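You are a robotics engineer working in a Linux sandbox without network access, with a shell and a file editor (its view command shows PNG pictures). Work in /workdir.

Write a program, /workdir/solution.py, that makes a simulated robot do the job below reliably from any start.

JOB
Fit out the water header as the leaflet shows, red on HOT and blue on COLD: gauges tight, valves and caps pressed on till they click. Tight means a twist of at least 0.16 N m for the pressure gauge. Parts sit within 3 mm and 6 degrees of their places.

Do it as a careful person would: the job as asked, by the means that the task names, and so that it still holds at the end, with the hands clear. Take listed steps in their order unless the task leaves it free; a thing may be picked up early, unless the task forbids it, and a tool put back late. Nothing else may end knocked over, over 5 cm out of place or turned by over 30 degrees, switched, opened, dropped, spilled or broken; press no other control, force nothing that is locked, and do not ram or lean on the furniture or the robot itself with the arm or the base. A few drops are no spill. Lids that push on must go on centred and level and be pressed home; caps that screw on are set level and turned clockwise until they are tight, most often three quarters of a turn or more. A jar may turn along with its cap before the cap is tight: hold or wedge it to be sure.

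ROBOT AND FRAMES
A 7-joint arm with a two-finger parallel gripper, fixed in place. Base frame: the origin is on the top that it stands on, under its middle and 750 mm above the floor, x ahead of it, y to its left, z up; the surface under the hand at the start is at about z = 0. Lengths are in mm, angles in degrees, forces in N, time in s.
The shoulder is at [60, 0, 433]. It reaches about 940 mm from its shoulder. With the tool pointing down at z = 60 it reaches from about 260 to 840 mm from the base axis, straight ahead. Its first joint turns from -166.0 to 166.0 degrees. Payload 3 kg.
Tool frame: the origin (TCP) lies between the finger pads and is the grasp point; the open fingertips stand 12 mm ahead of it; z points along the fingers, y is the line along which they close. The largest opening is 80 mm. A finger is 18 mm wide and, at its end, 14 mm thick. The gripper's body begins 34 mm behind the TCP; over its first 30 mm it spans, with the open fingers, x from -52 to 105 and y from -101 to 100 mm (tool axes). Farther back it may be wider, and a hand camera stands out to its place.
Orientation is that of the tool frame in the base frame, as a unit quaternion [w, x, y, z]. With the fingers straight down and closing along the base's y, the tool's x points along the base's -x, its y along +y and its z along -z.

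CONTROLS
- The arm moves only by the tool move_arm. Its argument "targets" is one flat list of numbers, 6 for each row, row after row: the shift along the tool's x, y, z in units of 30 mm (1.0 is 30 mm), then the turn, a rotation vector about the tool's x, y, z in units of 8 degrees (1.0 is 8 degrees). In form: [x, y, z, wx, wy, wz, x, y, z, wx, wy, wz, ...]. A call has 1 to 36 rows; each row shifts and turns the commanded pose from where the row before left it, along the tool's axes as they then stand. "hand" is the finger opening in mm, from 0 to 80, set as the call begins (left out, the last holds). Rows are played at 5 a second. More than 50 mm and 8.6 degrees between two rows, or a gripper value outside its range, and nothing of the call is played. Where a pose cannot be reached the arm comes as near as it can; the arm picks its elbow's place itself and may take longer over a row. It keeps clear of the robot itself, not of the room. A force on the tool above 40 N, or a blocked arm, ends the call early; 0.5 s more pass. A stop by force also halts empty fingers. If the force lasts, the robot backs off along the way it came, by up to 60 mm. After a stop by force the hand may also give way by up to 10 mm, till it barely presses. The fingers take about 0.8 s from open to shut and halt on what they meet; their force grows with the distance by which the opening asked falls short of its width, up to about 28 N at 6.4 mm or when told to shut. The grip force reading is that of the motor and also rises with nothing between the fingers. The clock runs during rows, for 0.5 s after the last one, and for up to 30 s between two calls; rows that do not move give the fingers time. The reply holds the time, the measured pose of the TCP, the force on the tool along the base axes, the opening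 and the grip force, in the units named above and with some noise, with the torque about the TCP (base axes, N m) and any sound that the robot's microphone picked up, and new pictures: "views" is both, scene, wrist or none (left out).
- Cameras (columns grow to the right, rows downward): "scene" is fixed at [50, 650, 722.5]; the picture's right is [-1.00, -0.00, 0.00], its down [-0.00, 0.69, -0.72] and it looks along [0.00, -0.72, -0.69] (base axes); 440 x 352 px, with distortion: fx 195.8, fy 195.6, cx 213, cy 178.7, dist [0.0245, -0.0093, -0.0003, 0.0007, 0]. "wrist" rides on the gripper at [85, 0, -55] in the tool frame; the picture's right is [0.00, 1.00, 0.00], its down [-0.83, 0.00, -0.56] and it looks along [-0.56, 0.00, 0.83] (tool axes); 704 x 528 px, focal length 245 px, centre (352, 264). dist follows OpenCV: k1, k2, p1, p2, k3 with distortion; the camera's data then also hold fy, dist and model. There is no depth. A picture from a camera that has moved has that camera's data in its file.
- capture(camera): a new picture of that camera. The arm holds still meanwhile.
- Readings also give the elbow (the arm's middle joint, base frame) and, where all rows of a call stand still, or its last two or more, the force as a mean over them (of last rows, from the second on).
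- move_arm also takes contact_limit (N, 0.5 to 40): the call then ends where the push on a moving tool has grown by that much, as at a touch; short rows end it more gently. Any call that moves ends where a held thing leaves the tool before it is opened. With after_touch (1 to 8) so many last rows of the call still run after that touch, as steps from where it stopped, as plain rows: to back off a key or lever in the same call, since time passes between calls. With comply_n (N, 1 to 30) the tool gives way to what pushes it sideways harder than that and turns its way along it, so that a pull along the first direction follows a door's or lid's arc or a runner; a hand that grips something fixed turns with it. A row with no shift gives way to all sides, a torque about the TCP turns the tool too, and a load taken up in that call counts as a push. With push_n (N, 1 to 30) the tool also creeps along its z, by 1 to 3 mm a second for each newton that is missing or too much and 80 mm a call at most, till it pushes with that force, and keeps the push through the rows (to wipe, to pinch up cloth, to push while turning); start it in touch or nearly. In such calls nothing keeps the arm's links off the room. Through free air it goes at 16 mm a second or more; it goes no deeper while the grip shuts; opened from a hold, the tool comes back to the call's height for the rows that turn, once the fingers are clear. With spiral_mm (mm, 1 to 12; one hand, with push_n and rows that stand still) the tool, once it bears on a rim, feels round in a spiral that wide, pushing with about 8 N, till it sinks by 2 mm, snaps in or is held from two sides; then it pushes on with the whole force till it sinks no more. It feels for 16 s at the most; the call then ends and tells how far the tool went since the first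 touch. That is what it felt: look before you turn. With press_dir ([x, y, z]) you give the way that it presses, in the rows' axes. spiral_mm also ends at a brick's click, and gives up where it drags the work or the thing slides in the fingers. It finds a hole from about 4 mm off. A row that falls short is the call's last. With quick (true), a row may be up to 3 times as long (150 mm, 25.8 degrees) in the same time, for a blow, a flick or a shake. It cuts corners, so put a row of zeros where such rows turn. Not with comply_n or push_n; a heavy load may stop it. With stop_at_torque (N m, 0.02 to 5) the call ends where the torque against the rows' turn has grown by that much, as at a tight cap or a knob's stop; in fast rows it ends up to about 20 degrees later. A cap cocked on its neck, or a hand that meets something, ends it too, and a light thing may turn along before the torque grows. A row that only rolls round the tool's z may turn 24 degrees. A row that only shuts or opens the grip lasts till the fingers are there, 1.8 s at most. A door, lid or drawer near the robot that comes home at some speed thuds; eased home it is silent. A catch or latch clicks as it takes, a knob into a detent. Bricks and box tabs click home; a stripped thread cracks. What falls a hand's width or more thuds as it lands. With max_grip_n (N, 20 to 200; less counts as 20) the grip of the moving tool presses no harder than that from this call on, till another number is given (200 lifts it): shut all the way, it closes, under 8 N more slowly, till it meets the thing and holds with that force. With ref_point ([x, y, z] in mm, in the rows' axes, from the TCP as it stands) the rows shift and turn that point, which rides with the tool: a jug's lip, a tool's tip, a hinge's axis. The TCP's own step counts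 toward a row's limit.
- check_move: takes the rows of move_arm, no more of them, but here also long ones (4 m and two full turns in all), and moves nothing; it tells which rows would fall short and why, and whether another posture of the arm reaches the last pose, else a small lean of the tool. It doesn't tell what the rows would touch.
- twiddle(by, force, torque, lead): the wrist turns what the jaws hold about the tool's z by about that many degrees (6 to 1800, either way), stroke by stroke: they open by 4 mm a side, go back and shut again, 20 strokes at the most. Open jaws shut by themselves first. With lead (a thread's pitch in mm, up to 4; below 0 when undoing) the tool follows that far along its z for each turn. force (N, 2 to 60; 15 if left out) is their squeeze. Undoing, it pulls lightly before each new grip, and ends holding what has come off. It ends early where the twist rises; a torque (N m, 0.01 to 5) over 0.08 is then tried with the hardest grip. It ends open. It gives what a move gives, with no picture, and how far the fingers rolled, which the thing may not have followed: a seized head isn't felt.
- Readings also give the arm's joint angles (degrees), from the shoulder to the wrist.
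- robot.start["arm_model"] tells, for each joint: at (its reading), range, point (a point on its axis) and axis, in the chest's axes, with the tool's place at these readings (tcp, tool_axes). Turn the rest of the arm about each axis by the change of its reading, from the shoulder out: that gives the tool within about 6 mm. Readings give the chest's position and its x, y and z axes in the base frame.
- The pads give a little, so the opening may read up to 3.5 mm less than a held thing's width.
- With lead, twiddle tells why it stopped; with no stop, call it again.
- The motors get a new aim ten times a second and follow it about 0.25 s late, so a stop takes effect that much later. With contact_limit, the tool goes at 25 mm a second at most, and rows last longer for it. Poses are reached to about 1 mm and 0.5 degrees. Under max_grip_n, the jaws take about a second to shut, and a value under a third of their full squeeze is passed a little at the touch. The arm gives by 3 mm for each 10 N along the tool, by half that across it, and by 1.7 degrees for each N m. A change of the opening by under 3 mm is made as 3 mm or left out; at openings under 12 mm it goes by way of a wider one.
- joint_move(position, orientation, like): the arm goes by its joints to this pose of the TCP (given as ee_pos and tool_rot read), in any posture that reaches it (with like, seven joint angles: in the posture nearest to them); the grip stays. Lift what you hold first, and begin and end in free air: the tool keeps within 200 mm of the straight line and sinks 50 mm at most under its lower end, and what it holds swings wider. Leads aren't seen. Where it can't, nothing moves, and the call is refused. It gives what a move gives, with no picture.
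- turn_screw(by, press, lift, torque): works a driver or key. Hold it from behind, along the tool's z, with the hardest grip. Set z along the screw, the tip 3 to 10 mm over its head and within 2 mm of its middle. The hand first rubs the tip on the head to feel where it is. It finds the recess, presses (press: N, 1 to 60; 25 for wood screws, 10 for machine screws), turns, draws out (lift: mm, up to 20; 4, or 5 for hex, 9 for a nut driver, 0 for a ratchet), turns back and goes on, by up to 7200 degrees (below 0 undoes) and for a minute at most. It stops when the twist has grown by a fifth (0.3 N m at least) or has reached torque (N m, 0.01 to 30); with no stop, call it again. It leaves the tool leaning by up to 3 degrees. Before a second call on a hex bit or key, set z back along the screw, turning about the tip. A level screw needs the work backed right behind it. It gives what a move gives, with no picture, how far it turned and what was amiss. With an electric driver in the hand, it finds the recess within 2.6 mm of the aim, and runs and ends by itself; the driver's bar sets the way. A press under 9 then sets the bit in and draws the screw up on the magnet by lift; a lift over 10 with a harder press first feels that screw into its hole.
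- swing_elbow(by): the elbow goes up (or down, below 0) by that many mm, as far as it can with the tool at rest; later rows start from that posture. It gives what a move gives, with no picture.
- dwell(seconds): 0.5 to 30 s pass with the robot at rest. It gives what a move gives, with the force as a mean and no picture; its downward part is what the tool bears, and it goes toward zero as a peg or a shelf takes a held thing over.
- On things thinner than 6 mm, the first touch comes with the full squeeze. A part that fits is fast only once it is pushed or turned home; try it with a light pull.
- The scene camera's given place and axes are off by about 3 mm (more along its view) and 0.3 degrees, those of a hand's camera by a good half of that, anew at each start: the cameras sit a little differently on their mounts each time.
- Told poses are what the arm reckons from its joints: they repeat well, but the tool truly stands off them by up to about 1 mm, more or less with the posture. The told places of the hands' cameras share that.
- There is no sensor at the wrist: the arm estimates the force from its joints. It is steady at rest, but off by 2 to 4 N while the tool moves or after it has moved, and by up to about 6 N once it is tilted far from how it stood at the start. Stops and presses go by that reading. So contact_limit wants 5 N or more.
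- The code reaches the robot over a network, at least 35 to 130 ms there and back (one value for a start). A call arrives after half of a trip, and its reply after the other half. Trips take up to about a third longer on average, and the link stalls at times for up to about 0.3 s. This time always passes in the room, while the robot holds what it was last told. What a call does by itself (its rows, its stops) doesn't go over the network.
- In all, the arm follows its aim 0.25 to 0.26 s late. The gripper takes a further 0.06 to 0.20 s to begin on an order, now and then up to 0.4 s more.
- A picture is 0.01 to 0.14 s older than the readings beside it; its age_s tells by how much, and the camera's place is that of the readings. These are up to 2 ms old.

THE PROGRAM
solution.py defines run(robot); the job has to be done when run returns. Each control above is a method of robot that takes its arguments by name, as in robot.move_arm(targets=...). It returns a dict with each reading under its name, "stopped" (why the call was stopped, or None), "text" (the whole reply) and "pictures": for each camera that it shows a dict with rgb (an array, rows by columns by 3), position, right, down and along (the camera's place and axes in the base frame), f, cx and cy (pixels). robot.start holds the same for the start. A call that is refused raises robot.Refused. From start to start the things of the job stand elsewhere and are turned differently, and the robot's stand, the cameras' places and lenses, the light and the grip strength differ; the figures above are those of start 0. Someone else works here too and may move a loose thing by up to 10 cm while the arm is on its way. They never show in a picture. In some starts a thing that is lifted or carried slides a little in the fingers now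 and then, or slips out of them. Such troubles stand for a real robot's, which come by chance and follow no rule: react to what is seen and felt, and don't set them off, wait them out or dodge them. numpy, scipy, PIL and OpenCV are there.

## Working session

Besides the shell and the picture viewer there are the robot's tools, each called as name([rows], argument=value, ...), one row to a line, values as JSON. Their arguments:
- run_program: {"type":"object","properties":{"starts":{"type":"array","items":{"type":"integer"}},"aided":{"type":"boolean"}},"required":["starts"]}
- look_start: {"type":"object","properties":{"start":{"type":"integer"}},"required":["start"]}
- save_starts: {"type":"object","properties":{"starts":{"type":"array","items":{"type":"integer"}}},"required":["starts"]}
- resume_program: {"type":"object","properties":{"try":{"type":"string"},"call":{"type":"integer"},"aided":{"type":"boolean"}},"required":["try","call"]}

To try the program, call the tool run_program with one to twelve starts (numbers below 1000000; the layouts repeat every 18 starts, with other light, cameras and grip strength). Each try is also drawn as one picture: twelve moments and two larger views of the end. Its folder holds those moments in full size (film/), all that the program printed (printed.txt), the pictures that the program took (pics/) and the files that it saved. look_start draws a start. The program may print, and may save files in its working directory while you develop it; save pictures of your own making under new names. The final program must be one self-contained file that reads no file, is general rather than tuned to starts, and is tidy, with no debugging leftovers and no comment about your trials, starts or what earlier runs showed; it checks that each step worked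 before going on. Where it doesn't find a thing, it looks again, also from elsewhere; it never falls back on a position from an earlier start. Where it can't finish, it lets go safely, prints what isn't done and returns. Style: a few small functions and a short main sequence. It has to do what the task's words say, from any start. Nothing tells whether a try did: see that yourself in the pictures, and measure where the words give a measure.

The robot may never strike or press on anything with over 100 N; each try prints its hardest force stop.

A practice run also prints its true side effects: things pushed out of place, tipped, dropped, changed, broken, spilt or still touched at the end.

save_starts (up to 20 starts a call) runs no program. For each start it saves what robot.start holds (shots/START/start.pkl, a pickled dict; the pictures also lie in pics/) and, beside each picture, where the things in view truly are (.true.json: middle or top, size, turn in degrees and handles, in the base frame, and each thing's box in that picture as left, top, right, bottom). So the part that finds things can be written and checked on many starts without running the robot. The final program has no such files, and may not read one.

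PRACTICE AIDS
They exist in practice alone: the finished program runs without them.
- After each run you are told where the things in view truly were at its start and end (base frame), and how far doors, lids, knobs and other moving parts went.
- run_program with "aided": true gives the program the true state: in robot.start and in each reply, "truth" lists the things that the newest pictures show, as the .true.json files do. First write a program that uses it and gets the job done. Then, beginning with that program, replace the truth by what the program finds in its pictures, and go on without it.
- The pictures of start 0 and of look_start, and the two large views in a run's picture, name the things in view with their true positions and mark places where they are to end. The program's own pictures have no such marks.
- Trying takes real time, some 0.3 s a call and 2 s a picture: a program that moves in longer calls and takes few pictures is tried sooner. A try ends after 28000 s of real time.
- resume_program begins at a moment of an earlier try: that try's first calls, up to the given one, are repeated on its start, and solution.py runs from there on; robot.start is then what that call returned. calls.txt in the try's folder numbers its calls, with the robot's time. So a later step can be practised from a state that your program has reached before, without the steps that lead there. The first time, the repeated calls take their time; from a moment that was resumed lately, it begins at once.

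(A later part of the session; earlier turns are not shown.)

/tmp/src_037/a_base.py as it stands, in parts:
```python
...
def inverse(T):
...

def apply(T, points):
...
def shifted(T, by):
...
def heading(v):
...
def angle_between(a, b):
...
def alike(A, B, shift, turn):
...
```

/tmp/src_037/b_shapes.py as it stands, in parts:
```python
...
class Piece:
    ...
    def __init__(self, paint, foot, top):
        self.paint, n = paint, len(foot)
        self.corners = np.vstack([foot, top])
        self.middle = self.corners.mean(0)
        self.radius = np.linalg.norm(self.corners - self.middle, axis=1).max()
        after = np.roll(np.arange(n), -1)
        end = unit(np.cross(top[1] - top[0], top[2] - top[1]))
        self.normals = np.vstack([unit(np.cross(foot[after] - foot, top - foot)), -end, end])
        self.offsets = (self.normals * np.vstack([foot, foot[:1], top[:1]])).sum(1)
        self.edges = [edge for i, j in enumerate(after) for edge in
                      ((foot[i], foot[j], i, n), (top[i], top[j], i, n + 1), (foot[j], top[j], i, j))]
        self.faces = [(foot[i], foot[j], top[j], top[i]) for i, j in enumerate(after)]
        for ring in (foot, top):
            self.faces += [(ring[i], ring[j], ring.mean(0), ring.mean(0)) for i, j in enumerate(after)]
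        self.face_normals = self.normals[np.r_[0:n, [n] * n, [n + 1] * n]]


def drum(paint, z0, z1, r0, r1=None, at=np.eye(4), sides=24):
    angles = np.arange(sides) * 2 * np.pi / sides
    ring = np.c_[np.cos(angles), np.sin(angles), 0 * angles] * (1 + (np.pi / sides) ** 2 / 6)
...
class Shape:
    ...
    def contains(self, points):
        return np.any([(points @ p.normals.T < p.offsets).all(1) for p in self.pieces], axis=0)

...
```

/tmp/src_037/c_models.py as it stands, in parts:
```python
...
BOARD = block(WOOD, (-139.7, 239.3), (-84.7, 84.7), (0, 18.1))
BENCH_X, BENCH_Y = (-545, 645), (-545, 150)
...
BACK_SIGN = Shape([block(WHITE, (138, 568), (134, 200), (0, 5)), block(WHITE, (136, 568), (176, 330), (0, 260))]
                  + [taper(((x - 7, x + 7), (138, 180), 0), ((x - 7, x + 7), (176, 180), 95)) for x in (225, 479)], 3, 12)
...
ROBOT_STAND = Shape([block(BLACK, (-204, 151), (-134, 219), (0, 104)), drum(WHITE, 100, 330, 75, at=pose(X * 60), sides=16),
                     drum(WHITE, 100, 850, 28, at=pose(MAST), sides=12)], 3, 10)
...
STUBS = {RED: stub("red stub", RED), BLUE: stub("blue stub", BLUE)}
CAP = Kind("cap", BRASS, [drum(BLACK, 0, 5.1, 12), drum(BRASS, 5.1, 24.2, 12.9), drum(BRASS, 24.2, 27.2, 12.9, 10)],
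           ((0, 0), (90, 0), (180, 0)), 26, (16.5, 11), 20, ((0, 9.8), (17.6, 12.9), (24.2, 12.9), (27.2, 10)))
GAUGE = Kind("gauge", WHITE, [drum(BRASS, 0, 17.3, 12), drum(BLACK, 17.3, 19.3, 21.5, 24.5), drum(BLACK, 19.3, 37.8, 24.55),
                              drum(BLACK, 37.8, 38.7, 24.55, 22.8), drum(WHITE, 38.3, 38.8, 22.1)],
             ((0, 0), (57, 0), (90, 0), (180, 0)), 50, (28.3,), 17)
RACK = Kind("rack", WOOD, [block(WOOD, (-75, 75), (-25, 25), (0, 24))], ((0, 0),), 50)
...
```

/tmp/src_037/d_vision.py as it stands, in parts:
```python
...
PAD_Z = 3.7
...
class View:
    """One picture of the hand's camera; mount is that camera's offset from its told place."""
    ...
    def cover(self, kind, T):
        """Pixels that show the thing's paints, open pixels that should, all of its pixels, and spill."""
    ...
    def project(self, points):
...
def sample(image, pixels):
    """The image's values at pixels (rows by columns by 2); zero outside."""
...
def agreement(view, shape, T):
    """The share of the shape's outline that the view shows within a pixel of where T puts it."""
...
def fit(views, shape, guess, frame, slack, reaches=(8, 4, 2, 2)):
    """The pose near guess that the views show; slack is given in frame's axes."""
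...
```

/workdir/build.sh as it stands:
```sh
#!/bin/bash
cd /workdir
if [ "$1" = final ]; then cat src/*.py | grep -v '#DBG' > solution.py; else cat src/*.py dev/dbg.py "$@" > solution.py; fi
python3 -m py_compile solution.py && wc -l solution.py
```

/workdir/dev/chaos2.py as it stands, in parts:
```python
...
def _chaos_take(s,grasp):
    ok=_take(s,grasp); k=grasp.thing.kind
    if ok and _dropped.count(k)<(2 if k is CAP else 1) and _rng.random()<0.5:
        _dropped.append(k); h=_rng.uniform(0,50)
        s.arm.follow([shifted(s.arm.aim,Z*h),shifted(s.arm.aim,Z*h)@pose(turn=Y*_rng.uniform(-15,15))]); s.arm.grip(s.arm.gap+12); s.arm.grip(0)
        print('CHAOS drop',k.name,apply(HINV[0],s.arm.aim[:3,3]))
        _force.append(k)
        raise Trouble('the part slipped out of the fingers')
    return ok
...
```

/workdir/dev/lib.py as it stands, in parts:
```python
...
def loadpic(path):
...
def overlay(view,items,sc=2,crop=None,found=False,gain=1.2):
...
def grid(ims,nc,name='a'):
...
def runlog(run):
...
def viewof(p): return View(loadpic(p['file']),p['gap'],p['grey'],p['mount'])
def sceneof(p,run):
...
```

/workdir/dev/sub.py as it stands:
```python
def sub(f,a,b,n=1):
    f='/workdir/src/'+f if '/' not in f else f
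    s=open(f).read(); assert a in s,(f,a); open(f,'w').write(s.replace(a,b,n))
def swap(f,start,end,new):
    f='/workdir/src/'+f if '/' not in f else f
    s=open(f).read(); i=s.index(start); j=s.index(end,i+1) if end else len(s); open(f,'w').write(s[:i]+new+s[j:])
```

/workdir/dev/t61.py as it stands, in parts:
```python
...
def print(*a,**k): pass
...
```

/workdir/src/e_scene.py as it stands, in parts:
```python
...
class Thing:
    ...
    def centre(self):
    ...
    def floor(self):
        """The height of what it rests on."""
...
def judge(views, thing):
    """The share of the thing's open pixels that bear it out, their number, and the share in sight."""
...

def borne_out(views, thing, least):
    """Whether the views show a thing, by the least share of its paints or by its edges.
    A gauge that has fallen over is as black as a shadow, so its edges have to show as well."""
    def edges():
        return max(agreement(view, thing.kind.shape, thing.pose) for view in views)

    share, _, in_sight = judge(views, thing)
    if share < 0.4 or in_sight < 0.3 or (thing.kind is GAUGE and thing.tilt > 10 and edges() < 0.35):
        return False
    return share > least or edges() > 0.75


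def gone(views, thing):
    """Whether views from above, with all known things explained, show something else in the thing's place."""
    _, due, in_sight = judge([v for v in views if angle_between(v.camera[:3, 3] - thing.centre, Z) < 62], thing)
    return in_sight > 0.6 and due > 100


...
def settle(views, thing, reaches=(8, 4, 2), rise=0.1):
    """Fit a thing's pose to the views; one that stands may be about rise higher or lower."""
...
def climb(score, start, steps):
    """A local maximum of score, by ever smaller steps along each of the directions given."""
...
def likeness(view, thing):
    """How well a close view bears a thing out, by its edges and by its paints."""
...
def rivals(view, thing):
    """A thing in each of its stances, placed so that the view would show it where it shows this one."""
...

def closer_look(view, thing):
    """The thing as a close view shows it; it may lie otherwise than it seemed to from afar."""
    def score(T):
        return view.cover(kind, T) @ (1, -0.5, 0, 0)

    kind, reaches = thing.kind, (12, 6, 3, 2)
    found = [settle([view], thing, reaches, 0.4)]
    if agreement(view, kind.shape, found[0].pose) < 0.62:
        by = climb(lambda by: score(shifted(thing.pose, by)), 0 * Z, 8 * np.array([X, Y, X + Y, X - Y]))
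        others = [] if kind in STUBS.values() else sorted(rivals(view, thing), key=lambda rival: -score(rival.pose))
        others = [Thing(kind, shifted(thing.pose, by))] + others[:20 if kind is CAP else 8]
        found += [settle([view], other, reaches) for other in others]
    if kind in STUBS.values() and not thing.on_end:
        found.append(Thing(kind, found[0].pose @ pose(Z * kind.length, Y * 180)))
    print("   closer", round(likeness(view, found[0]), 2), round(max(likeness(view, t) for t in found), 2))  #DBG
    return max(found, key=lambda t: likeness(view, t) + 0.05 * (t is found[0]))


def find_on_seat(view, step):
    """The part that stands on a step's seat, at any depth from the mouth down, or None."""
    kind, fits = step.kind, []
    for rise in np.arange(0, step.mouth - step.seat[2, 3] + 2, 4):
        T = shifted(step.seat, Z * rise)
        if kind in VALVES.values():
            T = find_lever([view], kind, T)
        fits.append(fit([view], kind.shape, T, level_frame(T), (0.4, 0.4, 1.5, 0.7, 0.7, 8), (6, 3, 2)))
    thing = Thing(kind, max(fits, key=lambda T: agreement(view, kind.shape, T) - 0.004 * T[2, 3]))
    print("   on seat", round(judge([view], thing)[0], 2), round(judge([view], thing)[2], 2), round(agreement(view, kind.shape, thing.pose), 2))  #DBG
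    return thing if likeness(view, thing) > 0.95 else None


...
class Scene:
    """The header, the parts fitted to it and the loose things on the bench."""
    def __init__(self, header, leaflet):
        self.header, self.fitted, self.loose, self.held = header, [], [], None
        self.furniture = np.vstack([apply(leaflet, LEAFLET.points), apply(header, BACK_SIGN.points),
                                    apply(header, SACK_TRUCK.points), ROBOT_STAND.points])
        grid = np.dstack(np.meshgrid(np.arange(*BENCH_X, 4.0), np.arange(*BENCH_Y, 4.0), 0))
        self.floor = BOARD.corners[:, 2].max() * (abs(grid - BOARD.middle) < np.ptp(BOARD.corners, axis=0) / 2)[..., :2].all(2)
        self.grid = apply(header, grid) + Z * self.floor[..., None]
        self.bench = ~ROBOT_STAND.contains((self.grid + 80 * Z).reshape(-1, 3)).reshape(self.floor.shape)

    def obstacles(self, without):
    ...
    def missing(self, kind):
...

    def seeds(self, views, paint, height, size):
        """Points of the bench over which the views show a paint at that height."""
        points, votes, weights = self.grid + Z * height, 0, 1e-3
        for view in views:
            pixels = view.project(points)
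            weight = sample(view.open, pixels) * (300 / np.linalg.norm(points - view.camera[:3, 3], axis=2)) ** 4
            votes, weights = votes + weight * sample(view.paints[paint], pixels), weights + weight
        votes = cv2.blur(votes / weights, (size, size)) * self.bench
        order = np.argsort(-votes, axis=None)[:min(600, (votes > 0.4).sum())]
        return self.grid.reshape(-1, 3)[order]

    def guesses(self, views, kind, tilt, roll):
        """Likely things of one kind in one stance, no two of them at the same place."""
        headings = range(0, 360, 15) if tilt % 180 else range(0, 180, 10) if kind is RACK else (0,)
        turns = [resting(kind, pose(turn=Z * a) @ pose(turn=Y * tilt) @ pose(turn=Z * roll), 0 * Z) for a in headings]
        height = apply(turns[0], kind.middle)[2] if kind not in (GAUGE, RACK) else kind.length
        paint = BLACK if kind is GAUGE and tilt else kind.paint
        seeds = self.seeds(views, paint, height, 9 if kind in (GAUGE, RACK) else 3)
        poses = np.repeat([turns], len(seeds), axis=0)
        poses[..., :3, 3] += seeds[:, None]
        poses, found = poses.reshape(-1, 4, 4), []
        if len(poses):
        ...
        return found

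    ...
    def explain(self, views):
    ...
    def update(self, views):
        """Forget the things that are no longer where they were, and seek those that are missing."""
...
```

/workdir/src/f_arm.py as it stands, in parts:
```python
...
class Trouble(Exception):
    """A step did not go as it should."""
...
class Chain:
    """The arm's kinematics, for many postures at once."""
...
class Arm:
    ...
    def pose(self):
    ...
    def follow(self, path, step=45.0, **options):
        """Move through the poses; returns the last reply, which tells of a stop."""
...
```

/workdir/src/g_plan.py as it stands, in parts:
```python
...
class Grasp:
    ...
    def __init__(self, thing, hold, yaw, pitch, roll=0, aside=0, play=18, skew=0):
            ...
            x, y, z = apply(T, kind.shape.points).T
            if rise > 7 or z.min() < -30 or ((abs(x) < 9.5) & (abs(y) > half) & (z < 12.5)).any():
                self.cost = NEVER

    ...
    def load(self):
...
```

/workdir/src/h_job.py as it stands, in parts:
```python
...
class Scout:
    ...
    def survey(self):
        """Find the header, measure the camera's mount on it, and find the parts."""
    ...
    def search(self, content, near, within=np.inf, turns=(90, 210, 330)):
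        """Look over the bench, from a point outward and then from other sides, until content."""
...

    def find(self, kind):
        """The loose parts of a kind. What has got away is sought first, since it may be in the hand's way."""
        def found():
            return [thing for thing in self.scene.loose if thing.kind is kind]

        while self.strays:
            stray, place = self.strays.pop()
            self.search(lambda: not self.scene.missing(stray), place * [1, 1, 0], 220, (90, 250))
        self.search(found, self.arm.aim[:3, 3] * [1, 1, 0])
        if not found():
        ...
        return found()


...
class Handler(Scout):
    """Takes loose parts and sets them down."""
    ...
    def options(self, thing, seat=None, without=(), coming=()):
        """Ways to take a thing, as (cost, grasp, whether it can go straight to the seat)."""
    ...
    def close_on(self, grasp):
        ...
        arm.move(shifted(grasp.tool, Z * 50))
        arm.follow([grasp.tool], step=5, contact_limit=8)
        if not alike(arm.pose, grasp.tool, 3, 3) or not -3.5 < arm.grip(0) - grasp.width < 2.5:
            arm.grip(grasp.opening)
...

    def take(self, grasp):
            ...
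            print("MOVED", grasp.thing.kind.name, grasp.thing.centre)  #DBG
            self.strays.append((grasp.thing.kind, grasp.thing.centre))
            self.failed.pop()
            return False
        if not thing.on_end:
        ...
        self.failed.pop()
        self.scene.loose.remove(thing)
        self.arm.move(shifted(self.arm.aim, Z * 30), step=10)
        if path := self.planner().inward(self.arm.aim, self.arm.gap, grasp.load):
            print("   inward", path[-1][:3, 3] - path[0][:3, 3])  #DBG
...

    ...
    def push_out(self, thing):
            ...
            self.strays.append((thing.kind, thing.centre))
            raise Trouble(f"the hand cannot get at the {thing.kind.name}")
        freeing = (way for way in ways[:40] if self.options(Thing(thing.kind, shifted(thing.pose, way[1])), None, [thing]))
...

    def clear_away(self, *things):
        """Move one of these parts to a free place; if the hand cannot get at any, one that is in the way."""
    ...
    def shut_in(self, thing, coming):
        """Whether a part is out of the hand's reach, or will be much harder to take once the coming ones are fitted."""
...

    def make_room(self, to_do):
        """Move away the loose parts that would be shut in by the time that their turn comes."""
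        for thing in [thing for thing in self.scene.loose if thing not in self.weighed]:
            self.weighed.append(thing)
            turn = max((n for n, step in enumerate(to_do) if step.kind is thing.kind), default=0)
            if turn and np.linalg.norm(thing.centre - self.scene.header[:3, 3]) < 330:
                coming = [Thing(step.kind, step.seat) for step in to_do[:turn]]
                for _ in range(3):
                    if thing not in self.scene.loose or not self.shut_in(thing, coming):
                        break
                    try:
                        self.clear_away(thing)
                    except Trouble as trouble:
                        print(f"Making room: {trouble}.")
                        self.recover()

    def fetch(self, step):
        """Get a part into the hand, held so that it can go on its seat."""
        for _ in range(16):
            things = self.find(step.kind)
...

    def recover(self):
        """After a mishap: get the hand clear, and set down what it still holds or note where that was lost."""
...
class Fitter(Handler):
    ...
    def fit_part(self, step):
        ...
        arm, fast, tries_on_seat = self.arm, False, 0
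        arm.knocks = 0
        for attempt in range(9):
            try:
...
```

View /workdir/view/a.png

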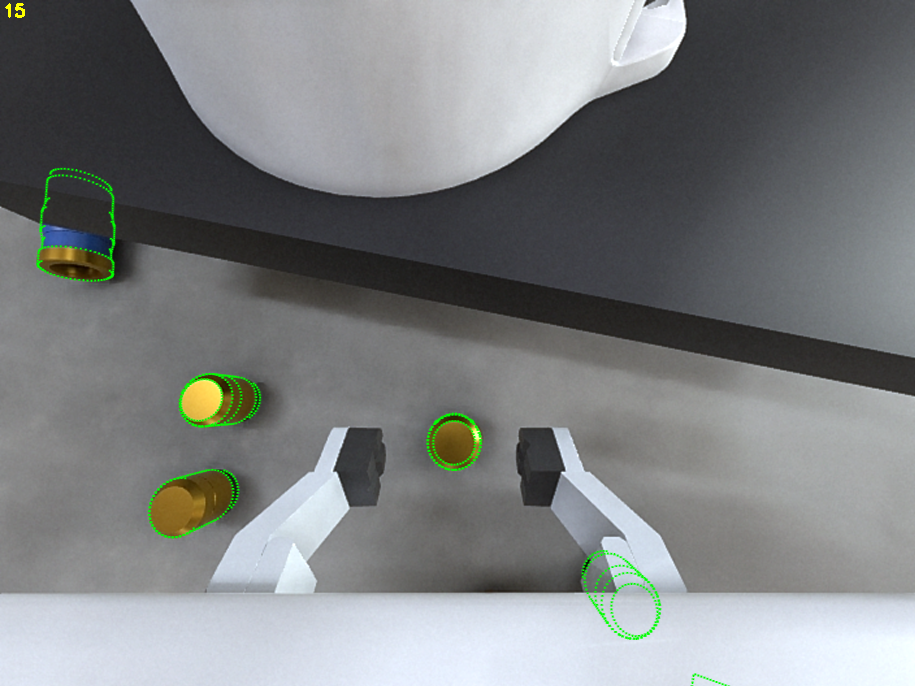

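```bash
cd /workdir && grep -A14 'cap \[ *4[89]\.[0-9]* -23[89]' runs/030_start8/log.txt | cut -c1-150 | tail -9; grep -n 'cap \[ *4[89]\.[0-9]* -23' runs/038_start2006/log.txt; grep -A3 '#66 ' runs/038_start2006/calls.txt | cut -c1-300;  sed -n 66p runs/038_start2006/calls.txt | cut -c1-400
```

```text
 #98 move_arm {} t 164.7 p [  47.9 -236.6   84.1] F [0.1, -2.2, -2.0] gap 43.5 j [ 20  25   1 163  -5  37   1]  
 #99 picture 18
   closer 1.78 1.78
 #100 move_arm {} t 165.8 p [  47.  -236.6   68.9] F [-1.5, -1.7, -0.9] gap 43.5 j [ 20  29   0 162  -5  35   2]  
 #101 move_arm {'contact_limit': 8} t 168.8 p [  46.8 -236.5   19.7] F [-0.7, -0.7, -0.2] gap 43.5 j [ 21  40   0 156  -6  28   2]  
 #102 move_arm {'hand': 0.0} t 170.5 p [  46.8 -236.5   19.6] F [-0.6, -0.9, -0.2] gap 24.6 j [ 21  40   0 156  -6  28   2]  
 #103 move_arm {} t 172.1 p [  46.9 -236.7   49.2] F [-0.9, -0.6, -4.3] gap 24.6 j [ 20  34   0 160  -5  32   2]  
 #104 joint_move {} t 173.4 p [  46.9 -236.5   96.4] F [-1.3, -1.5, -2.9] gap 24.6 j [ 21  22   0 164  -4  39   0]  
 #105 joint_move {} t 174.6 p [  46.8 -236.5  144.3] F [-1.3, -1.2, -3.4] gap 24.6 j [ 21   9   0 167  -3  48   0]  
67:clear cap [  48.97 -238.93   13.75] (16.5, 11.811912448551608, -45, 0, 0, 18, 0)
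66 117.2 s move_arm
```

```bash
cd /workdir && cat > dev/t86.py <<'E'
exec(open('/workdir/dev/lib.py').read())
import re,io,contextlib,collections
res=[]
for d in sorted(glob.glob(f'/workdir/runs/{sys.argv[1]}_*')):
    run=d.split('/')[-1]; P=runlog(run); L=open(d+'/log.txt').read().splitlines()
    for n,l in enumerate(L):
        if not l.startswith('   closer'): continue
        i=int(L[n-1].split()[-1])-1; p=P[i]; v=viewof(p); S=sceneof(p,run)
        c=apply(v.tool,Z*PAD_Z)-Z*65
        t=min((t for t in S.loose if t.kind is not RACK),key=lambda t:np.linalg.norm(t.centre-c))
        S.loose.remove(t); S.explain([v])
        with contextlib.redirect_stdout(io.StringIO()): t2=closer_look(v,t)
        nxt=' '.join(L[n+1:n+6]); out='moved' if L[n+1].startswith('MOVED') else 'miss' if 'not get hold' in nxt else 'ok' if "'hand': 0.0" in nxt else 'other'
        sh,_,ins=judge([v],t2); res.append((run,i+1,t.kind.name,round(t2.tilt),out,round(sh,2),round(agreement(v,t2.kind.shape,t2.pose),2),round(ins,2)))
pickle.dump(res,open(f'/tmp/closer{sys.argv[2]}.pkl','wb'))
E
export OMP_NUM_THREADS=1; (python3 dev/t86.py '03[3-6]' 1 > /tmp/a1.txt 2>&1 &  python3 dev/t86.py '03[78]' 2 > /tmp/a2.txt 2>&1; wait); tail -3 /tmp/a1.txt /tmp/a2.txt; python3 - <<'E'
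import pickle,numpy as np
R=pickle.load(open('/tmp/closer1.pkl','rb'))+pickle.load(open('/tmp/closer2.pkl','rb'))
for k in ('valve','stub','cap','gauge'):
    r=[x for x in R if k in x[2] and x[4]=='ok']
    print(k,len(r),'agree',np.percentile([x[6] for x in r],[0,1,5,25,50]),'share',np.percentile([x[5] for x in r],[0,1,5,25,50]))
    print('  ',[(x[0][:3]+x[0][9:],)+tuple(map(float,(x[1],x[3],x[5],x[6],x[7]))) for x in sorted(r,key=lambda x:x[6])[:5]])
for x in R:
    if x[4]!='ok' and x[5]>0.4 and '2010' not in x[0]: print(x[0][:3]+x[0][9:],*x[1:],end=' | ')
E
```

```text
valve 335 agree [0.43   0.5168 0.59   0.64   0.71  ] share [0.64  0.7   0.747 0.8   0.86 ]
   [('0382006', 73.0, 92.0, 0.77, 0.43, 1.01), ('0361007', 59.0, 90.0, 0.91, 0.44, 0.92), ('0361007', 49.0, 89.0, 0.84, 0.49, 0.96), ('0331', 46.0, 90.0, 0.81, 0.51, 0.97), ('03317', 42.0, 89.0, 0.86, 0.53, 0.97)]
stub 254 agree [0.65   0.67   0.6865 0.72   0.82  ] share [0.71   0.8406 0.89   0.91   0.92  ]
   [('0331', 66.0, 1.0, 0.88, 0.65, 0.85), ('0339', 77.0, 1.0, 0.95, 0.65, 0.86), ('03317', 67.0, 1.0, 0.89, 0.67, 0.87), ('0339', 74.0, 1.0, 0.94, 0.67, 0.86), ('0361017', 77.0, 1.0, 0.95, 0.67, 0.88)]
cap 222 agree [0.49 0.53 0.6  0.64 0.66] share [0.75   0.7742 0.8205 0.86   0.87  ]
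   [('0339', 101.0, 0.0, 0.79, 0.49, 1.02), ('0371003', 43.0, 0.0, 0.76, 0.51, 1.02), ('0371001', 96.0, 90.0, 0.91, 0.53, 0.88), ('0371003', 33.0, 89.0, 0.77, 0.53, 1.02), ('0361015', 92.0, 0.0, 0.84, 0.54, 1.02)]
gauge 62 agree [0.54  0.54  0.571 0.69  0.76 ] share [0.64   0.7193 0.791  0.86   0.88  ]
   [('0361011', 13.0, 0.0, 0.92, 0.54, 1.02), ('0371011', 13.0, 0.0, 0.92, 0.54, 1.02), ('0382001', 13.0, 0.0, 0.93, 0.56, 1.02), ('0371003', 15.0, 0.0, 0.91, 0.57, 1.02), ('0339', 11.0, 0.0, 0.81, 0.59, 1.02)]
0331 22 red valve 0 moved 0.84 0.72 1.0 | 0331 42 blue valve 0 moved 0.85 0.64 1.0 | 0331 54 blue valve 90 moved 0.95 0.77 0.94 | 03310 29 red valve 89 other 0.84 0.66 0.97 | 03310 51 blue valve 0 moved 0.83 0.7 1.0 | 03310 57 blue valve 90 moved 0.94 0.75 0.94 | 03310 96 cap 0 miss 0.81 0.56 1.02 | 03311 57 blue valve 89 moved 0.94 0.74 0.94 | 03311 90 cap 0 miss 0.87 0.79 1.03 | 03311 91 cap 0 moved 0.88 0.77 1.03 | 03314 16 gauge 0 moved 0.6 0.92 1.02 | 03314 42 red valve 90 moved 0.94 0.78 0.94 | 03314 50 blue valve 1 moved 0.84 0.64 1.0 | 03314 54 blue valve 90 other 0.91 0.79 0.96 | 03317 15 gauge 0 moved 0.89 0.96 1.02 | 03317 41 blue valve 89 moved 0.87 0.52 0.97 | 03317 73 blue stub 1 moved 0.96 0.75 0.88 | 0339 27 red valve 90 other 0.88 0.74 0.96 | 0339 28 red valve 91 miss 0.79 0.72 0.96 | 0339 29 red valve 89 other 0.89 0.63 0.94 | 0339 47 blue valve 0 moved 0.81 0.64 1.0 | 0361000 13 cap 0 moved 0.89 0.93 1.02 | 0361000 31 red valve 90 other 0.84 0.68 0.97 | 0361000 34 red valve 0 moved 0.82 0.56 1.0 | 0361000 62 blue valve 90 moved 0.94 0.78 0.94 | 0361000 70 blue valve 90 moved 0.94 0.78 0.94 | 0361000 80 blue valve 94 moved 0.41 0.2 0.94 | 0361000 102 cap 0 moved 0.84 0.65 1.02 | 0361007 36 red valve 90 other 0.91 0.82 0.92 | 0361007 51 blue valve 1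 moved 0.73 0.58 1.0 | 0361007 55 blue valve 0 moved 0.49 0.82 0.93 | 0361007 62 blue valve 1 moved 0.68 0.61 1.0 | 0361008 26 red valve 90 moved 0.91 0.82 0.95 | 0361011 29 red valve 90 moved 0.93 0.78 0.94 | 0361011 44 blue valve 90 moved 0.92 0.74 0.94 | 0361011 52 blue valve 90 moved 0.93 0.81 0.94 | 0361015 51 blue valve 1 moved 0.82 0.6 1.0 | 0361015 57 blue valve 90 moved 0.92 0.75 0.94 | 0361015 90 cap 0 miss 0.8 0.56 1.02 | 0371001 26 gauge 57 moved 0.84 0.78 1.02 | 0371001 54 red valve 0 moved 0.83 0.72 1.0 | 0371001 74 blue valve 88 moved 0.92 0.77 0.96 | 0371001 95 cap 89 moved 0.9 0.52 0.89 | 0371002 54 blue valve 90 moved 0.93 0.71 0.96 | 0371002 96 cap 90 moved 0.86 0.73 1.02 | 0371002 101 cap 0 moved 0.85 0.63 1.02 | 0371003 27 cap 0 moved 0.81 0.68 1.03 | 0371003 32 cap 89 moved 0.83 0.68 1.02 | 0371003 103 red stub 89 moved 0.93 0.82 1.03 | 0371003 114 red stub 89 moved 0.93 0.81 1.03 | 0371003 117 red stub 90 moved 0.93 0.79 1.03 | 0371003 122 red stub 89 moved 0.93 0.83 1.03 | 0371003 127 red stub 90 moved 0.93 0.79 1.04 | 0371003 142 red stub 89 moved 0.93 0.78 1.04 | 0371003 147 red stub 89 moved 0.92 0.82 1.04 | 0371011 25 gauge 57 moved 0.92 0.13 0.59 | 0371011 26 gauge 58 moved 0.59 0.11 0.69 | 0371011 33 gauge 57 moved 0.93 0.15 0.6 | 0371011 34 gauge 57 moved 0.65 0.02 0.45 | 0371011 35 gauge 58 moved 0.59 0.11 0.81 | 0371011 124 blue valve 90 moved 0.92 0.78 0.94 | 0382004 40 red valve 92 other 0.91 0.68 0.95 | 0382004 41 red valve 90 other 0.92 0.78 0.95 | 0382004 51 blue valve 90 moved 0.93 0.82 0.94 | 0382004 90 red stub 90 moved 0.81 0.72 1.03 | 0382006 13 cap 0 other 0.98 0.7 0.86 | 0382006 15 cap 0 miss 0.91 0.86 1.02 | 0382006 21 gauge 0 miss 0.93 0.67 1.02 | 0382006 26 cap 180 moved 0.53 0.33 1.02 | 0382006 99 red stub 0 moved 0.87 0.08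 0.39 | 0382006 100 red stub 0 miss 0.72 0.08 0.37 | 0382006 101 red stub 0 moved 0.85 0.12 0.41 | 0382006 102 red stub 0 miss 0.85 0.13 0.4 | 0382006 103 red stub 0 moved 0.83 0.12 0.37 | 0382006 104 red stub 0 miss 0.82 0.13 0.36 | 0382006 105 red stub 0 moved 0.88 0.37 0.81 | 0382006 106 red stub 0 miss 0.81 0.2 0.53 | 0382006 107 red stub 0 moved 0.89 0.15 0.36 | 0382006 108 red stub 0 miss 0.77 0.15 0.36 | 0382006 109 red stub 0 moved 0.81 0.2 0.67 | 0382006 110 red stub 1 moved 0.87 0.07 0.4 | 0382006 111 red stub 1 miss 0.65 0.08 0.36 | 0382006 112 red stub 1 moved 0.82 0.18 0.69 | 0382006 113 red stub 1 moved 0.86 0.08 0.4 | 0382006 114 red stub 1 moved 0.9 0.39 0.81 | 0382006 115 red stub 1 miss 0.89 0.35 0.82 | 0382006 116 red stub 1 moved 0.78 0.09 0.38 | 0382006 117 red stub 1 moved 0.85 0.07 0.45 | 0382006 118 red stub 0 miss 0.76 0.1 0.38 | tail: option used in invalid context -- 3
```

```bash
cd /workdir && cat > /tmp/e6.py <<'E'
exec(open('/workdir/dev/sub.py').read())
swap('e_scene.py','def borne_out(','def gone(','''def borne_out(views, thing, least):
    """Whether the views show a thing's paints, and its edges too, which tell it from a shadow or a look-alike."""
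    share, _, in_sight = judge(views, thing)
    if share < 0.4 or in_sight < 0.3:
        return False
    edges = max(agreement(view, thing.kind.shape, thing.pose) for view in views)
    print("   edges", thing.kind.name, round(share, 2), round(edges, 2), len(views))  #DBG
    return edges > 0.3 and (share > least or share + edges > 1.05)


''')
sub('e_scene.py','''        grid = np.dstack(np.meshgrid(np.arange(*BENCH_X, 4.0), np.arange(*BENCH_Y, 4.0), 0))
        self.floor = BOARD.corners[:, 2].max() * (abs(grid - BOARD.middle) < np.ptp(BOARD.corners, axis=0) / 2)[..., :2].all(2)
        self.grid = apply(header, grid) + Z * self.floor[..., None]
        self.bench = ~ROBOT_STAND.contains((self.grid + 80 * Z).reshape(-1, 3)).reshape(self.floor.shape)
''','''        self.grid = apply(header, np.dstack(np.meshgrid(np.arange(*BENCH_X, 4.0), np.arange(*BENCH_Y, 4.0), 0)))
        self.bench = ~ROBOT_STAND.contains(self.grid + 80 * Z)
''')
sub('b_shapes.py','''        return np.any([(points @ p.normals.T < p.offsets).all(1) for p in self.pieces], axis=0)''','''        return np.any([piece.contains(points) for piece in self.pieces], axis=0)''')
sub('b_shapes.py','''        self.face_normals = self.normals[np.r_[0:n, [n] * n, [n + 1] * n]]
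''','''        self.face_normals = self.normals[np.r_[0:n, [n] * n, [n + 1] * n]]

    def contains(self, points):
        return (points @ self.normals.T < self.offsets).all(-1)
''')
swap('e_scene.py','    def seeds(self','    def guesses(','''    def ground(self):
        """Points spread over the bench, and over the board and the racks where these cover it."""
        ground = self.grid.copy()
        racks = [(rack.pose, RACK.shape.pieces[0]) for rack in self.loose if rack.kind is RACK]
        for T, piece in [(self.header, BOARD), *racks]:
            ground[piece.contains(apply(inverse(T), self.grid + 5 * Z)), 2] = piece.corners[:, 2].max()
        return ground

    def seeds(self, views, paint, height, size):
        """Points of the ground over which the views show a paint at that height."""
        ground = self.ground()
        points, votes, weights = ground + Z * height, 0, 1e-3
        for view in views:
            pixels = view.project(points)
            weight = sample(view.open, pixels) * (300 / np.linalg.norm(points - view.camera[:3, 3], axis=2)) ** 4
            votes, weights = votes + weight * sample(view.paints[paint], pixels), weights + weight
        votes = cv2.blur(votes / weights, (size, size)) * self.bench
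        order = np.argsort(-votes, axis=None)[:min(600, (votes > 0.4).sum())]
        return ground.reshape(-1, 3)[order]

''')
sub('g_plan.py','if rise > 7 or','if rise > 8.5 or')
sub('h_job.py','''    def find(self, kind):
        """The loose parts of a kind. What has got away is sought first, since it may be in the hand's way."""
        def found():
            return [thing for thing in self.scene.loose if thing.kind is kind]

        while self.strays:
            stray, place = self.strays.pop()
            self.search(lambda: not self.scene.missing(stray), place * [1, 1, 0], 220, (90, 250))
''','''    def round_up(self):
        """Seek what has got away, since it may be in the hand's way."""
        while self.strays:
            stray, place = self.strays.pop()
            self.search(lambda: not self.scene.missing(stray), place * [1, 1, 0], 220, (90, 250))

    def find(self, kind):
        """The loose parts of a kind."""
        def found():
            return [thing for thing in self.scene.loose if thing.kind is kind]

        self.round_up()
''')
swap('h_job.py','    def make_room(self','    def fetch(','''    def make_room(self, to_do):
        """Move away the loose parts that would be shut in by the time that their turn comes."""
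        tries = 8
        while tries and (thing := next((thing for thing in self.scene.loose if thing not in self.weighed), None)):
            turn = max((n for n, step in enumerate(to_do) if step.kind is thing.kind), default=0)
            near = np.linalg.norm(thing.centre - self.scene.header[:3, 3]) < 330
            if not (turn and near and self.shut_in(thing, [Thing(step.kind, step.seat) for step in to_do[:turn]])):
                self.weighed.append(thing)
                continue
            tries -= 1
            try:
                self.clear_away(thing)
            except Trouble as trouble:
                print(f"Making room: {trouble}.")
                self.weighed.append(thing)
                self.recover()
            self.round_up()

''')
sub('h_job.py','''            self.scene.loose.remove(thing)
            self.strays.append((thing.kind, thing.centre))
            raise Trouble(f"the hand cannot''','''            raise Trouble(f"the hand cannot''')
sub('h_job.py','''            self.strays.append((grasp.thing.kind, grasp.thing.centre))
            self.failed.pop()
''','''            self.strays.append((grasp.thing.kind, grasp.thing.centre))
''')
sub('h_job.py','''        arm.knocks = 0
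''','''        arm.knocks, self.failed = 0, []
''')
sub('h_job.py','''        arm.follow([grasp.tool], step=5, contact_limit=8)
''','''        if arm.follow([grasp.tool], step=5, contact_limit=8)["stopped"]:
            arm.follow([grasp.tool], step=2, contact_limit=8)
''')
E
python3 /tmp/e6.py; cat > dev/t87.py <<'E'
exec(open('/workdir/dev/lib.py').read())
import io,contextlib,collections,time
# survey again, offline
for d in sorted(glob.glob(f'/workdir/runs/{sys.argv[1]}_*')):
    run=d.split('/')[-1]; P=runlog(run); H,mount,grey,loose,_=pickle.load(open(d+'/survey.pkl','rb'))
    n=next(i for i,p in enumerate(P) if p['loose']); k=next(i for i,p in enumerate(P) if p['header'] is not None)
    V=[View(loadpic(p['file']),p['gap'],grey,mount) for p in P[k-6:n]]
    S=Scene(H,np.eye(4)); f=io.StringIO(); t0=time.time()
    with contextlib.redirect_stdout(f): S.update(V)
    E=[l.split() for l in f.getvalue().splitlines() if 'edges' in l]
    ex=[t.kind.name for t in S.loose if not any(a==t.kind.name and np.linalg.norm(Thing(t.kind,T).centre-t.centre)<4 for a,T in loose)]
    print(run,len(S.loose),len(loose),ex,round(time.time()-t0),sorted((float(e[-2]),float(e[-3]),e[-4]) for e in E)[:3],flush=True)
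E
export OMP_NUM_THREADS=1; (python3 dev/t87.py '03[3-5]'  > /tmp/a1.txt 2>&1 &  python3 dev/t87.py '03[678]'  > /tmp/a2.txt 2>&1; wait); cat /tmp/a1.txt /tmp/a2.txt
```

```text
033_start1 22 22 [] 11 [(0.67, 0.87, 'stub'), (0.71, 0.91, 'stub'), (0.73, 0.87, 'stub')]
033_start10 22 22 [] 13 [(0.71, 0.74, 'valve'), (0.71, 0.91, 'stub'), (0.73, 0.78, 'valve')]
033_start11 22 22 [] 13 [(0.71, 0.87, 'cap'), (0.71, 0.9, 'stub'), (0.75, 0.89, 'stub')]
033_start13 22 22 [] 13 [(0.16, 0.5, 'cap'), (0.67, 0.95, 'stub'), (0.69, 0.96, 'stub')]
033_start14 22 22 [] 14 [(0.68, 0.86, 'stub'), (0.71, 0.9, 'stub'), (0.72, 0.95, 'rack')]
033_start17 20 22 [] 9 [(0.41, 0.46, 'stub'), (0.68, 0.9, 'stub'), (0.69, 0.91, 'stub')]
Traceback (most recent call last):
  File "/workdir/dev/t87.py", line 6, in <module>
    n=next(i for i,p in enumerate(P) if p['loose']); k=next(i for i,p in enumerate(P) if p['header'] is not None)
StopIteration
036_start1000 22 22 [] 12 [(0.69, 0.71, 'valve'), (0.71, 0.75, 'valve'), (0.72, 0.88, 'stub')]
036_start1007 22 22 [] 13 [(0.62, 0.83, 'stub'), (0.64, 0.92, 'stub'), (0.66, 0.86, 'stub')]
036_start1008 22 22 [] 11 [(0.68, 0.87, 'cap'), (0.71, 0.91, 'stub'), (0.72, 0.89, 'stub')]
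036_start1011 22 22 [] 13 [(0.63, 0.84, 'stub'), (0.63, 0.86, 'stub'), (0.64, 0.83, 'stub')]
036_start1015 22 22 [] 13 [(0.64, 0.9, 'stub'), (0.66, 0.81, 'stub'), (0.69, 0.85, 'stub')]
036_start1017 22 22 [] 13 [(0.68, 0.67, 'cap'), (0.7, 0.87, 'stub'), (0.73, 0.88, 'stub')]
037_start1001 22 22 [] 11 [(0.71, 0.9, 'stub'), (0.71, 0.91, 'stub'), (0.73, 0.87, 'stub')]
037_start1002 22 22 [] 11 [(0.69, 0.81, 'gauge'), (0.69, 0.9, 'stub'), (0.69, 0.91, 'stub')]
037_start1003 22 22 [] 9 [(0.53, 0.67, 'valve'), (0.63, 0.89, 'stub'), (0.65, 0.81, 'stub')]
037_start1011 22 22 [] 10 [(0.63, 0.85, 'stub'), (0.64, 0.83, 'valve'), (0.64, 0.86, 'stub')]
038_start2001 22 22 [] 12 [(0.59, 0.81, 'valve'), (0.63, 0.85, 'stub'), (0.65, 0.85, 'stub')]
038_start2004 22 22 [] 10 [(0.64, 0.87, 'stub'), (0.66, 0.88, 'stub'), (0.67, 0.8, 'valve')]
038_start2006 22 22 [] 10 [(0.69, 0.93, 'stub'), (0.71, 0.81, 'stub'), (0.71, 0.87, 'cap')]
038_start2010 22 22 [] 11 [(0.68, 0.8, 'stub'), (0.68, 0.88, 'stub'), (0.69, 0.83, 'stub')]
```

```bash
cd /workdir && cat > /tmp/e7.py <<'E'
exec(open('/workdir/dev/sub.py').read())
sub('e_scene.py','return edges > 0.3 and','return edges > 0.4 and')
sub('e_scene.py','''    print("   edges", thing.kind.name, round(share, 2), round(edges, 2), len(views))  #DBG
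''','')
E
python3 /tmp/e7.py; cat > dev/t88.py <<'E'
exec(open('/workdir/dev/lib.py').read())
run='038_start2006'; P=runlog(run); ims=[]
C=Chain(pickle.load(open(f'/workdir/shots/0/start.pkl','rb')))
for i in (97,98,99,100,105):
    p=P[i-1]; v=viewof(p); S=sceneof(p,run)
    S.loose=[t for t in S.loose if not(t.kind is STUBS[RED] and t.centre[1]>240)]
    S.update([v]); print(i,[(t.centre.round(),round(t.tilt)) for t in S.loose if t.kind is STUBS[RED]])
    u=np.clip(v.project(np.array([327,307,32.])),(110,80),(594,448)).round()
    ims.append(overlay(v,[(t.kind.shape,t.pose) for t in S.loose if apply(inverse(v.camera),t.centre)[2]>20],sc=2,crop=(u[0]-110,u[1]-80,u[0]+110,u[1]+80)))
p=P[45]; S=sceneof(p,run)
h=Handler.__new__(Handler); h.scene=S; h.failed=[]; h.parked=[]; h.arm=type('A',(),{'chain':C})
for t in S.loose:
    if t.kind is CAP: print(apply(inverse(S.header),t.centre).round(),round(t.tilt),round(heading((inverse(S.header)@t.pose)[:,2])),[round(o[0]) for o in h.options(t)[:1]],[round(o[0]) for o in h.options(t,without=[x for x in S.loose if x.kind is CAP])[:1]])
run='038_start2001'; P=runlog(run); p=P[-2]; v=viewof(p); S=sceneof(p,run); t=[t for t in S.loose if t.kind is GAUGE][0]; print(apply(inverse(S.header),t.centre),t.tilt,heading(t.pose[:,2]))
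u=np.clip(v.project(t.centre),(110,80),(594,448)).round()
ims.append(overlay(v,[(t.kind.shape,t.pose),(BACK_SIGN,S.header)],sc=2,crop=(u[0]-110,u[1]-80,u[0]+110,u[1]+80)))
grid(ims,3)
E
OMP_NUM_THREADS=1 python3 dev/t88.py
```

```text
97 [(array([316., 211.,  45.]), 0), (array([321., 261.,  45.]), 0)]
98 [(array([316., 211.,  45.]), 0), (array([328., 306.,  32.]), 90)]
99 [(array([316., 211.,  45.]), 0), (array([327., 306.,  32.]), 90)]
100 [(array([316., 211.,  45.]), 0), (array([327., 305.,  32.]), 90)]
105 [(array([316., 211.,  45.]), 0), (array([327., 303.,  32.]), 90)]
[ 170. -184.   14.] 0 81 [10] [10]
[ -42. -186.   14.] 0 96 [13] [11]
[ 174. -234.   14.] 0 70 [18] [9]
[  49. -239.   14.] 0 -86 [18] [11]
[  13. -155.   14.] 180 12 [23] [23]
[ -74. -115.   14.] 0 -11 [] []Traceback (most recent call last):
  File "/workdir/dev/t88.py", line 14, in <module>
    run='038_start2001'; P=runlog(run); p=P[-2]; v=viewof(p); S=sceneof(p,run); t=[t for t in S.loose if t.kind is GAUGE][0]; print(apply(inverse(S.header),t.centre),t.tilt,heading(t.pose[:,2]))
                                                                                  ~~~~~~~~~~~~~~~~~~~~~~~~~~~~~~~~~~~~~~~^^^
IndexError: list index out of range
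```

View /workdir/view/a.png

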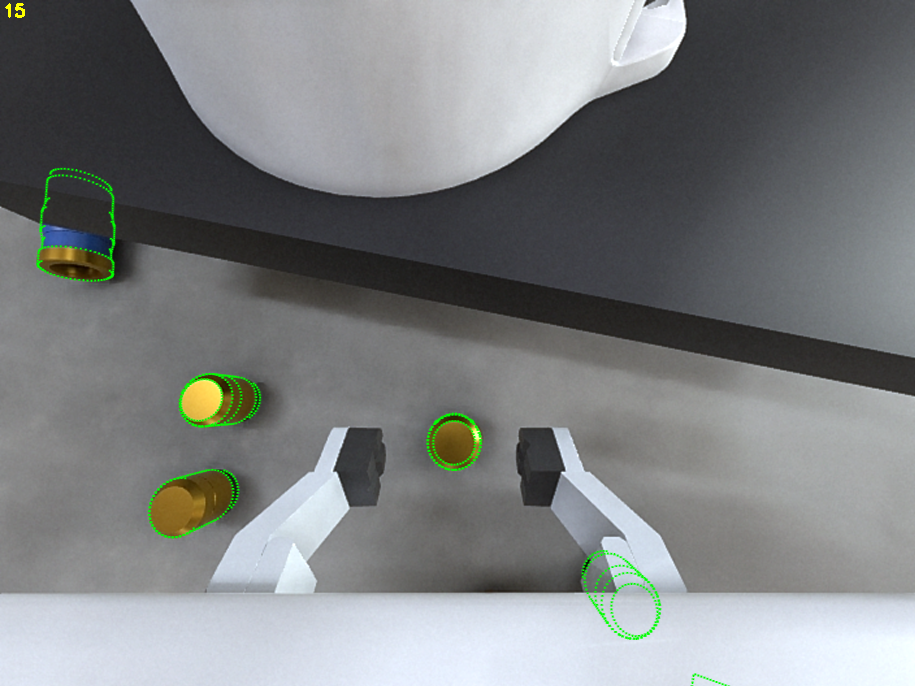

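```bash
cd /workdir && cat > /tmp/e8.py <<'E'
exec(open('/workdir/dev/sub.py').read())
swap('e_scene.py','def closer_look(','def find_on_seat(','''def closer_look(view, thing):
    """The thing as a close view shows it; it may lie otherwise than it seemed to from afar.
    A stub that lies may be propped up on something, and its two ends are nearly alike."""
    def score(T):
        return view.cover(kind, T) @ (1, -0.5, 0, 0)

    kind, reaches = thing.kind, (12, 6, 3, 2)
    found = [settle([view], thing, reaches, 0.4)]
    if agreement(view, kind.shape, found[0].pose) < 0.62:
        by = climb(lambda by: score(shifted(thing.pose, by)), 0 * Z, 8 * np.array([X, Y, X + Y, X - Y]))
        others = [] if kind in STUBS.values() else sorted(rivals(view, thing), key=lambda rival: -score(rival.pose))
        others = [Thing(kind, shifted(thing.pose, by))] + others[:20 if kind is CAP else 8]
        found += [settle([view], other, reaches) for other in others]
    if kind in STUBS.values() and not thing.on_end:
        frame = pose(thing.centre, Z * heading(thing.pose[:, 2]))
        found.append(Thing(kind, fit([view], kind.shape, thing.pose, frame, (6, 6, 8, 1, 10, 6), reaches)))
        found += [Thing(kind, other.pose @ pose(Z * kind.length, Y * 180)) for other in found]
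    print("   closer", round(likeness(view, found[0]), 2), round(max(likeness(view, t) for t in found), 2))  #DBG
    return max(found, key=lambda t: likeness(view, t) + 0.05 * (t is found[0]))


''')
E
python3 /tmp/e8.py; cat > dev/t89.py <<'E'
exec(open('/workdir/dev/lib.py').read())
for run,I in (('038_start2004',range(88,125)),('037_start1003',range(95,150))):
  P=runlog(run); L=open(f'/workdir/runs/{run}/log.txt').read().splitlines()
  for n,l in enumerate(L):
    if not l.startswith('   closer'): continue
    i=int(L[n-1].split()[-1])-1; p=P[i]
    if i not in I or i%3: continue
    v=viewof(p); S=sceneof(p,run); c=apply(v.tool,Z*PAD_Z)-Z*65
    t=min((t for t in S.loose if t.kind is not RACK),key=lambda t:np.linalg.norm(t.centre-c))
    if t.on_end: continue
    S.loose.remove(t); S.explain([v]); t2=closer_look(v,t); print(run,i+1,t.centre,t2.centre,round(t2.tilt),round(angle_between(t.pose[:3,2],t2.pose[:3,2])))
E
OMP_NUM_THREADS=1 python3 dev/t89.py | paste - -; grep -c MOVED runs/037_start1003/log.txt
```

```text
   closer 1.5 1.5	038_start2004 91 [188.93 187.92   7.81] [189.58 187.93   7.86] 90 0
   closer 1.74 1.81	038_start2004 97 [ 438.54 -304.45    7.86] [ 438.34 -304.52    6.24] 88 2
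   closer 1.74 1.8	038_start2004 103 [ 438.85 -305.02    7.84] [ 438.5  -304.77    6.15] 88 2
   closer 1.78 1.79	038_start2004 109 [ 438.49 -304.4     7.87] [ 437.79 -304.57    7.6 ] 89 1
   closer 1.74 1.78	038_start2004 115 [ 438.02 -304.84    7.86] [ 437.97 -304.12    7.56] 89 1
   closer 1.69 1.82	037_start1003 97 [ 446.34 -114.2     7.82] [ 447.81 -114.91    6.07] 88 2
   closer 1.75 1.8	037_start1003 103 [ 446.47 -114.13    7.83] [ 453.4  -112.27    7.58] 89 1
   closer 1.65 1.8	037_start1003 106 [ 445.59 -113.67    7.83] [ 444.38 -115.14    5.7 ] 87 3
   closer 1.76 1.79	037_start1003 112 [ 446.15 -114.02    7.83] [ 444.79 -114.71    7.57] 89 1
   closer 1.8 1.8	037_start1003 115 [ 451.97 -112.58    7.65] [ 451.54 -112.73    7.39] 89 1
   closer 1.7 1.8	037_start1003 118 [ 438.33 -116.46    7.62] [ 438.36 -116.98    5.19] 87 2
   closer 0.93 1.82	037_start1003 127 [ 446.31 -114.13    7.87] [ 438.06 -116.98    5.68] 88 2
   closer 1.66 1.82	037_start1003 130 [ 445.92 -114.57    7.86] [ 446.22 -115.27    5.79] 88 2
   closer 1.76 1.8	037_start1003 136 [ 446.31 -114.06    7.87] [ 447.1  -114.37    7.64] 89 1
   closer 1.71 1.82	037_start1003 142 [ 445.45 -113.37    7.83] [ 451.47 -112.72    6.03] 88 2
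   closer 1.76 1.81	037_start1003 145 [ 446.31 -114.31    7.83] [ 443.69 -115.6     5.97] 88 2
   closer 1.75 1.82	037_start1003 148 [ 437.91 -116.55    7.66] [ 437.89 -117.25    5.63] 87 2
11
```

```bash
cd /workdir && cat > /tmp/e9.py <<'E'
exec(open('/workdir/dev/sub.py').read())
swap('e_scene.py','def closer_look(','def find_on_seat(','''def propped(view, thing):
    """A lying thing, fitted freely, for one of its ends may rest on something."""
    frame = pose(thing.centre, Z * heading(thing.pose[:, 2]))
    T = fit([view], thing.kind.shape, thing.pose, frame, (6, 6, 8, 1, 10, 6), (12, 6, 3, 2))
    return Thing(thing.kind, shifted(T, Z * max(0, -apply(T, thing.kind.corners)[:, 2].min())))


def closer_look(view, thing):
    """The thing as a close view shows it; it may lie otherwise than it seemed to from afar."""
    def score(T):
        return view.cover(kind, T) @ (1, -0.5, 0, 0)

    kind, reaches = thing.kind, (12, 6, 3, 2)
    found, lying_stub = [settle([view], thing, reaches, 0.4)], kind in STUBS.values() and not thing.on_end
    if agreement(view, kind.shape, found[0].pose) < 0.62:
        by = climb(lambda by: score(shifted(thing.pose, by)), 0 * Z, 8 * np.array([X, Y, X + Y, X - Y]))
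        others = [] if kind in STUBS.values() else sorted(rivals(view, thing), key=lambda rival: -score(rival.pose))
        others = [Thing(kind, shifted(thing.pose, by))] + others[:20 if kind is CAP else 8]
        found += [settle([view], other, reaches) for other in others]
        found += [propped(view, other) for other in others if lying_stub]
    found += [Thing(kind, other.pose @ pose(Z * kind.length, Y * 180)) for other in found if lying_stub]
    print("   closer", round(likeness(view, found[0]), 2), round(max(likeness(view, t) for t in found), 2))  #DBG
    return max(found, key=lambda t: likeness(view, t) + 0.05 * (t is found[0]))


''')
sub('/workdir/dev/chaos2.py',"if ok and _dropped.count(k)<(2 if k is CAP else 1) and _rng.random()<0.5:","if ok and (k is not GAUGE or apply(HINV[0],s.arm.aim[:3,3])[1]<0) and _dropped.count(k)<(2 if k is CAP else 1) and _rng.random()<(0.7 if k in STUBS.values() else 0.35):")
E
python3 /tmp/e9.py; ./build.sh dev/chaos2.py
```

```text
1886 solution.py
```

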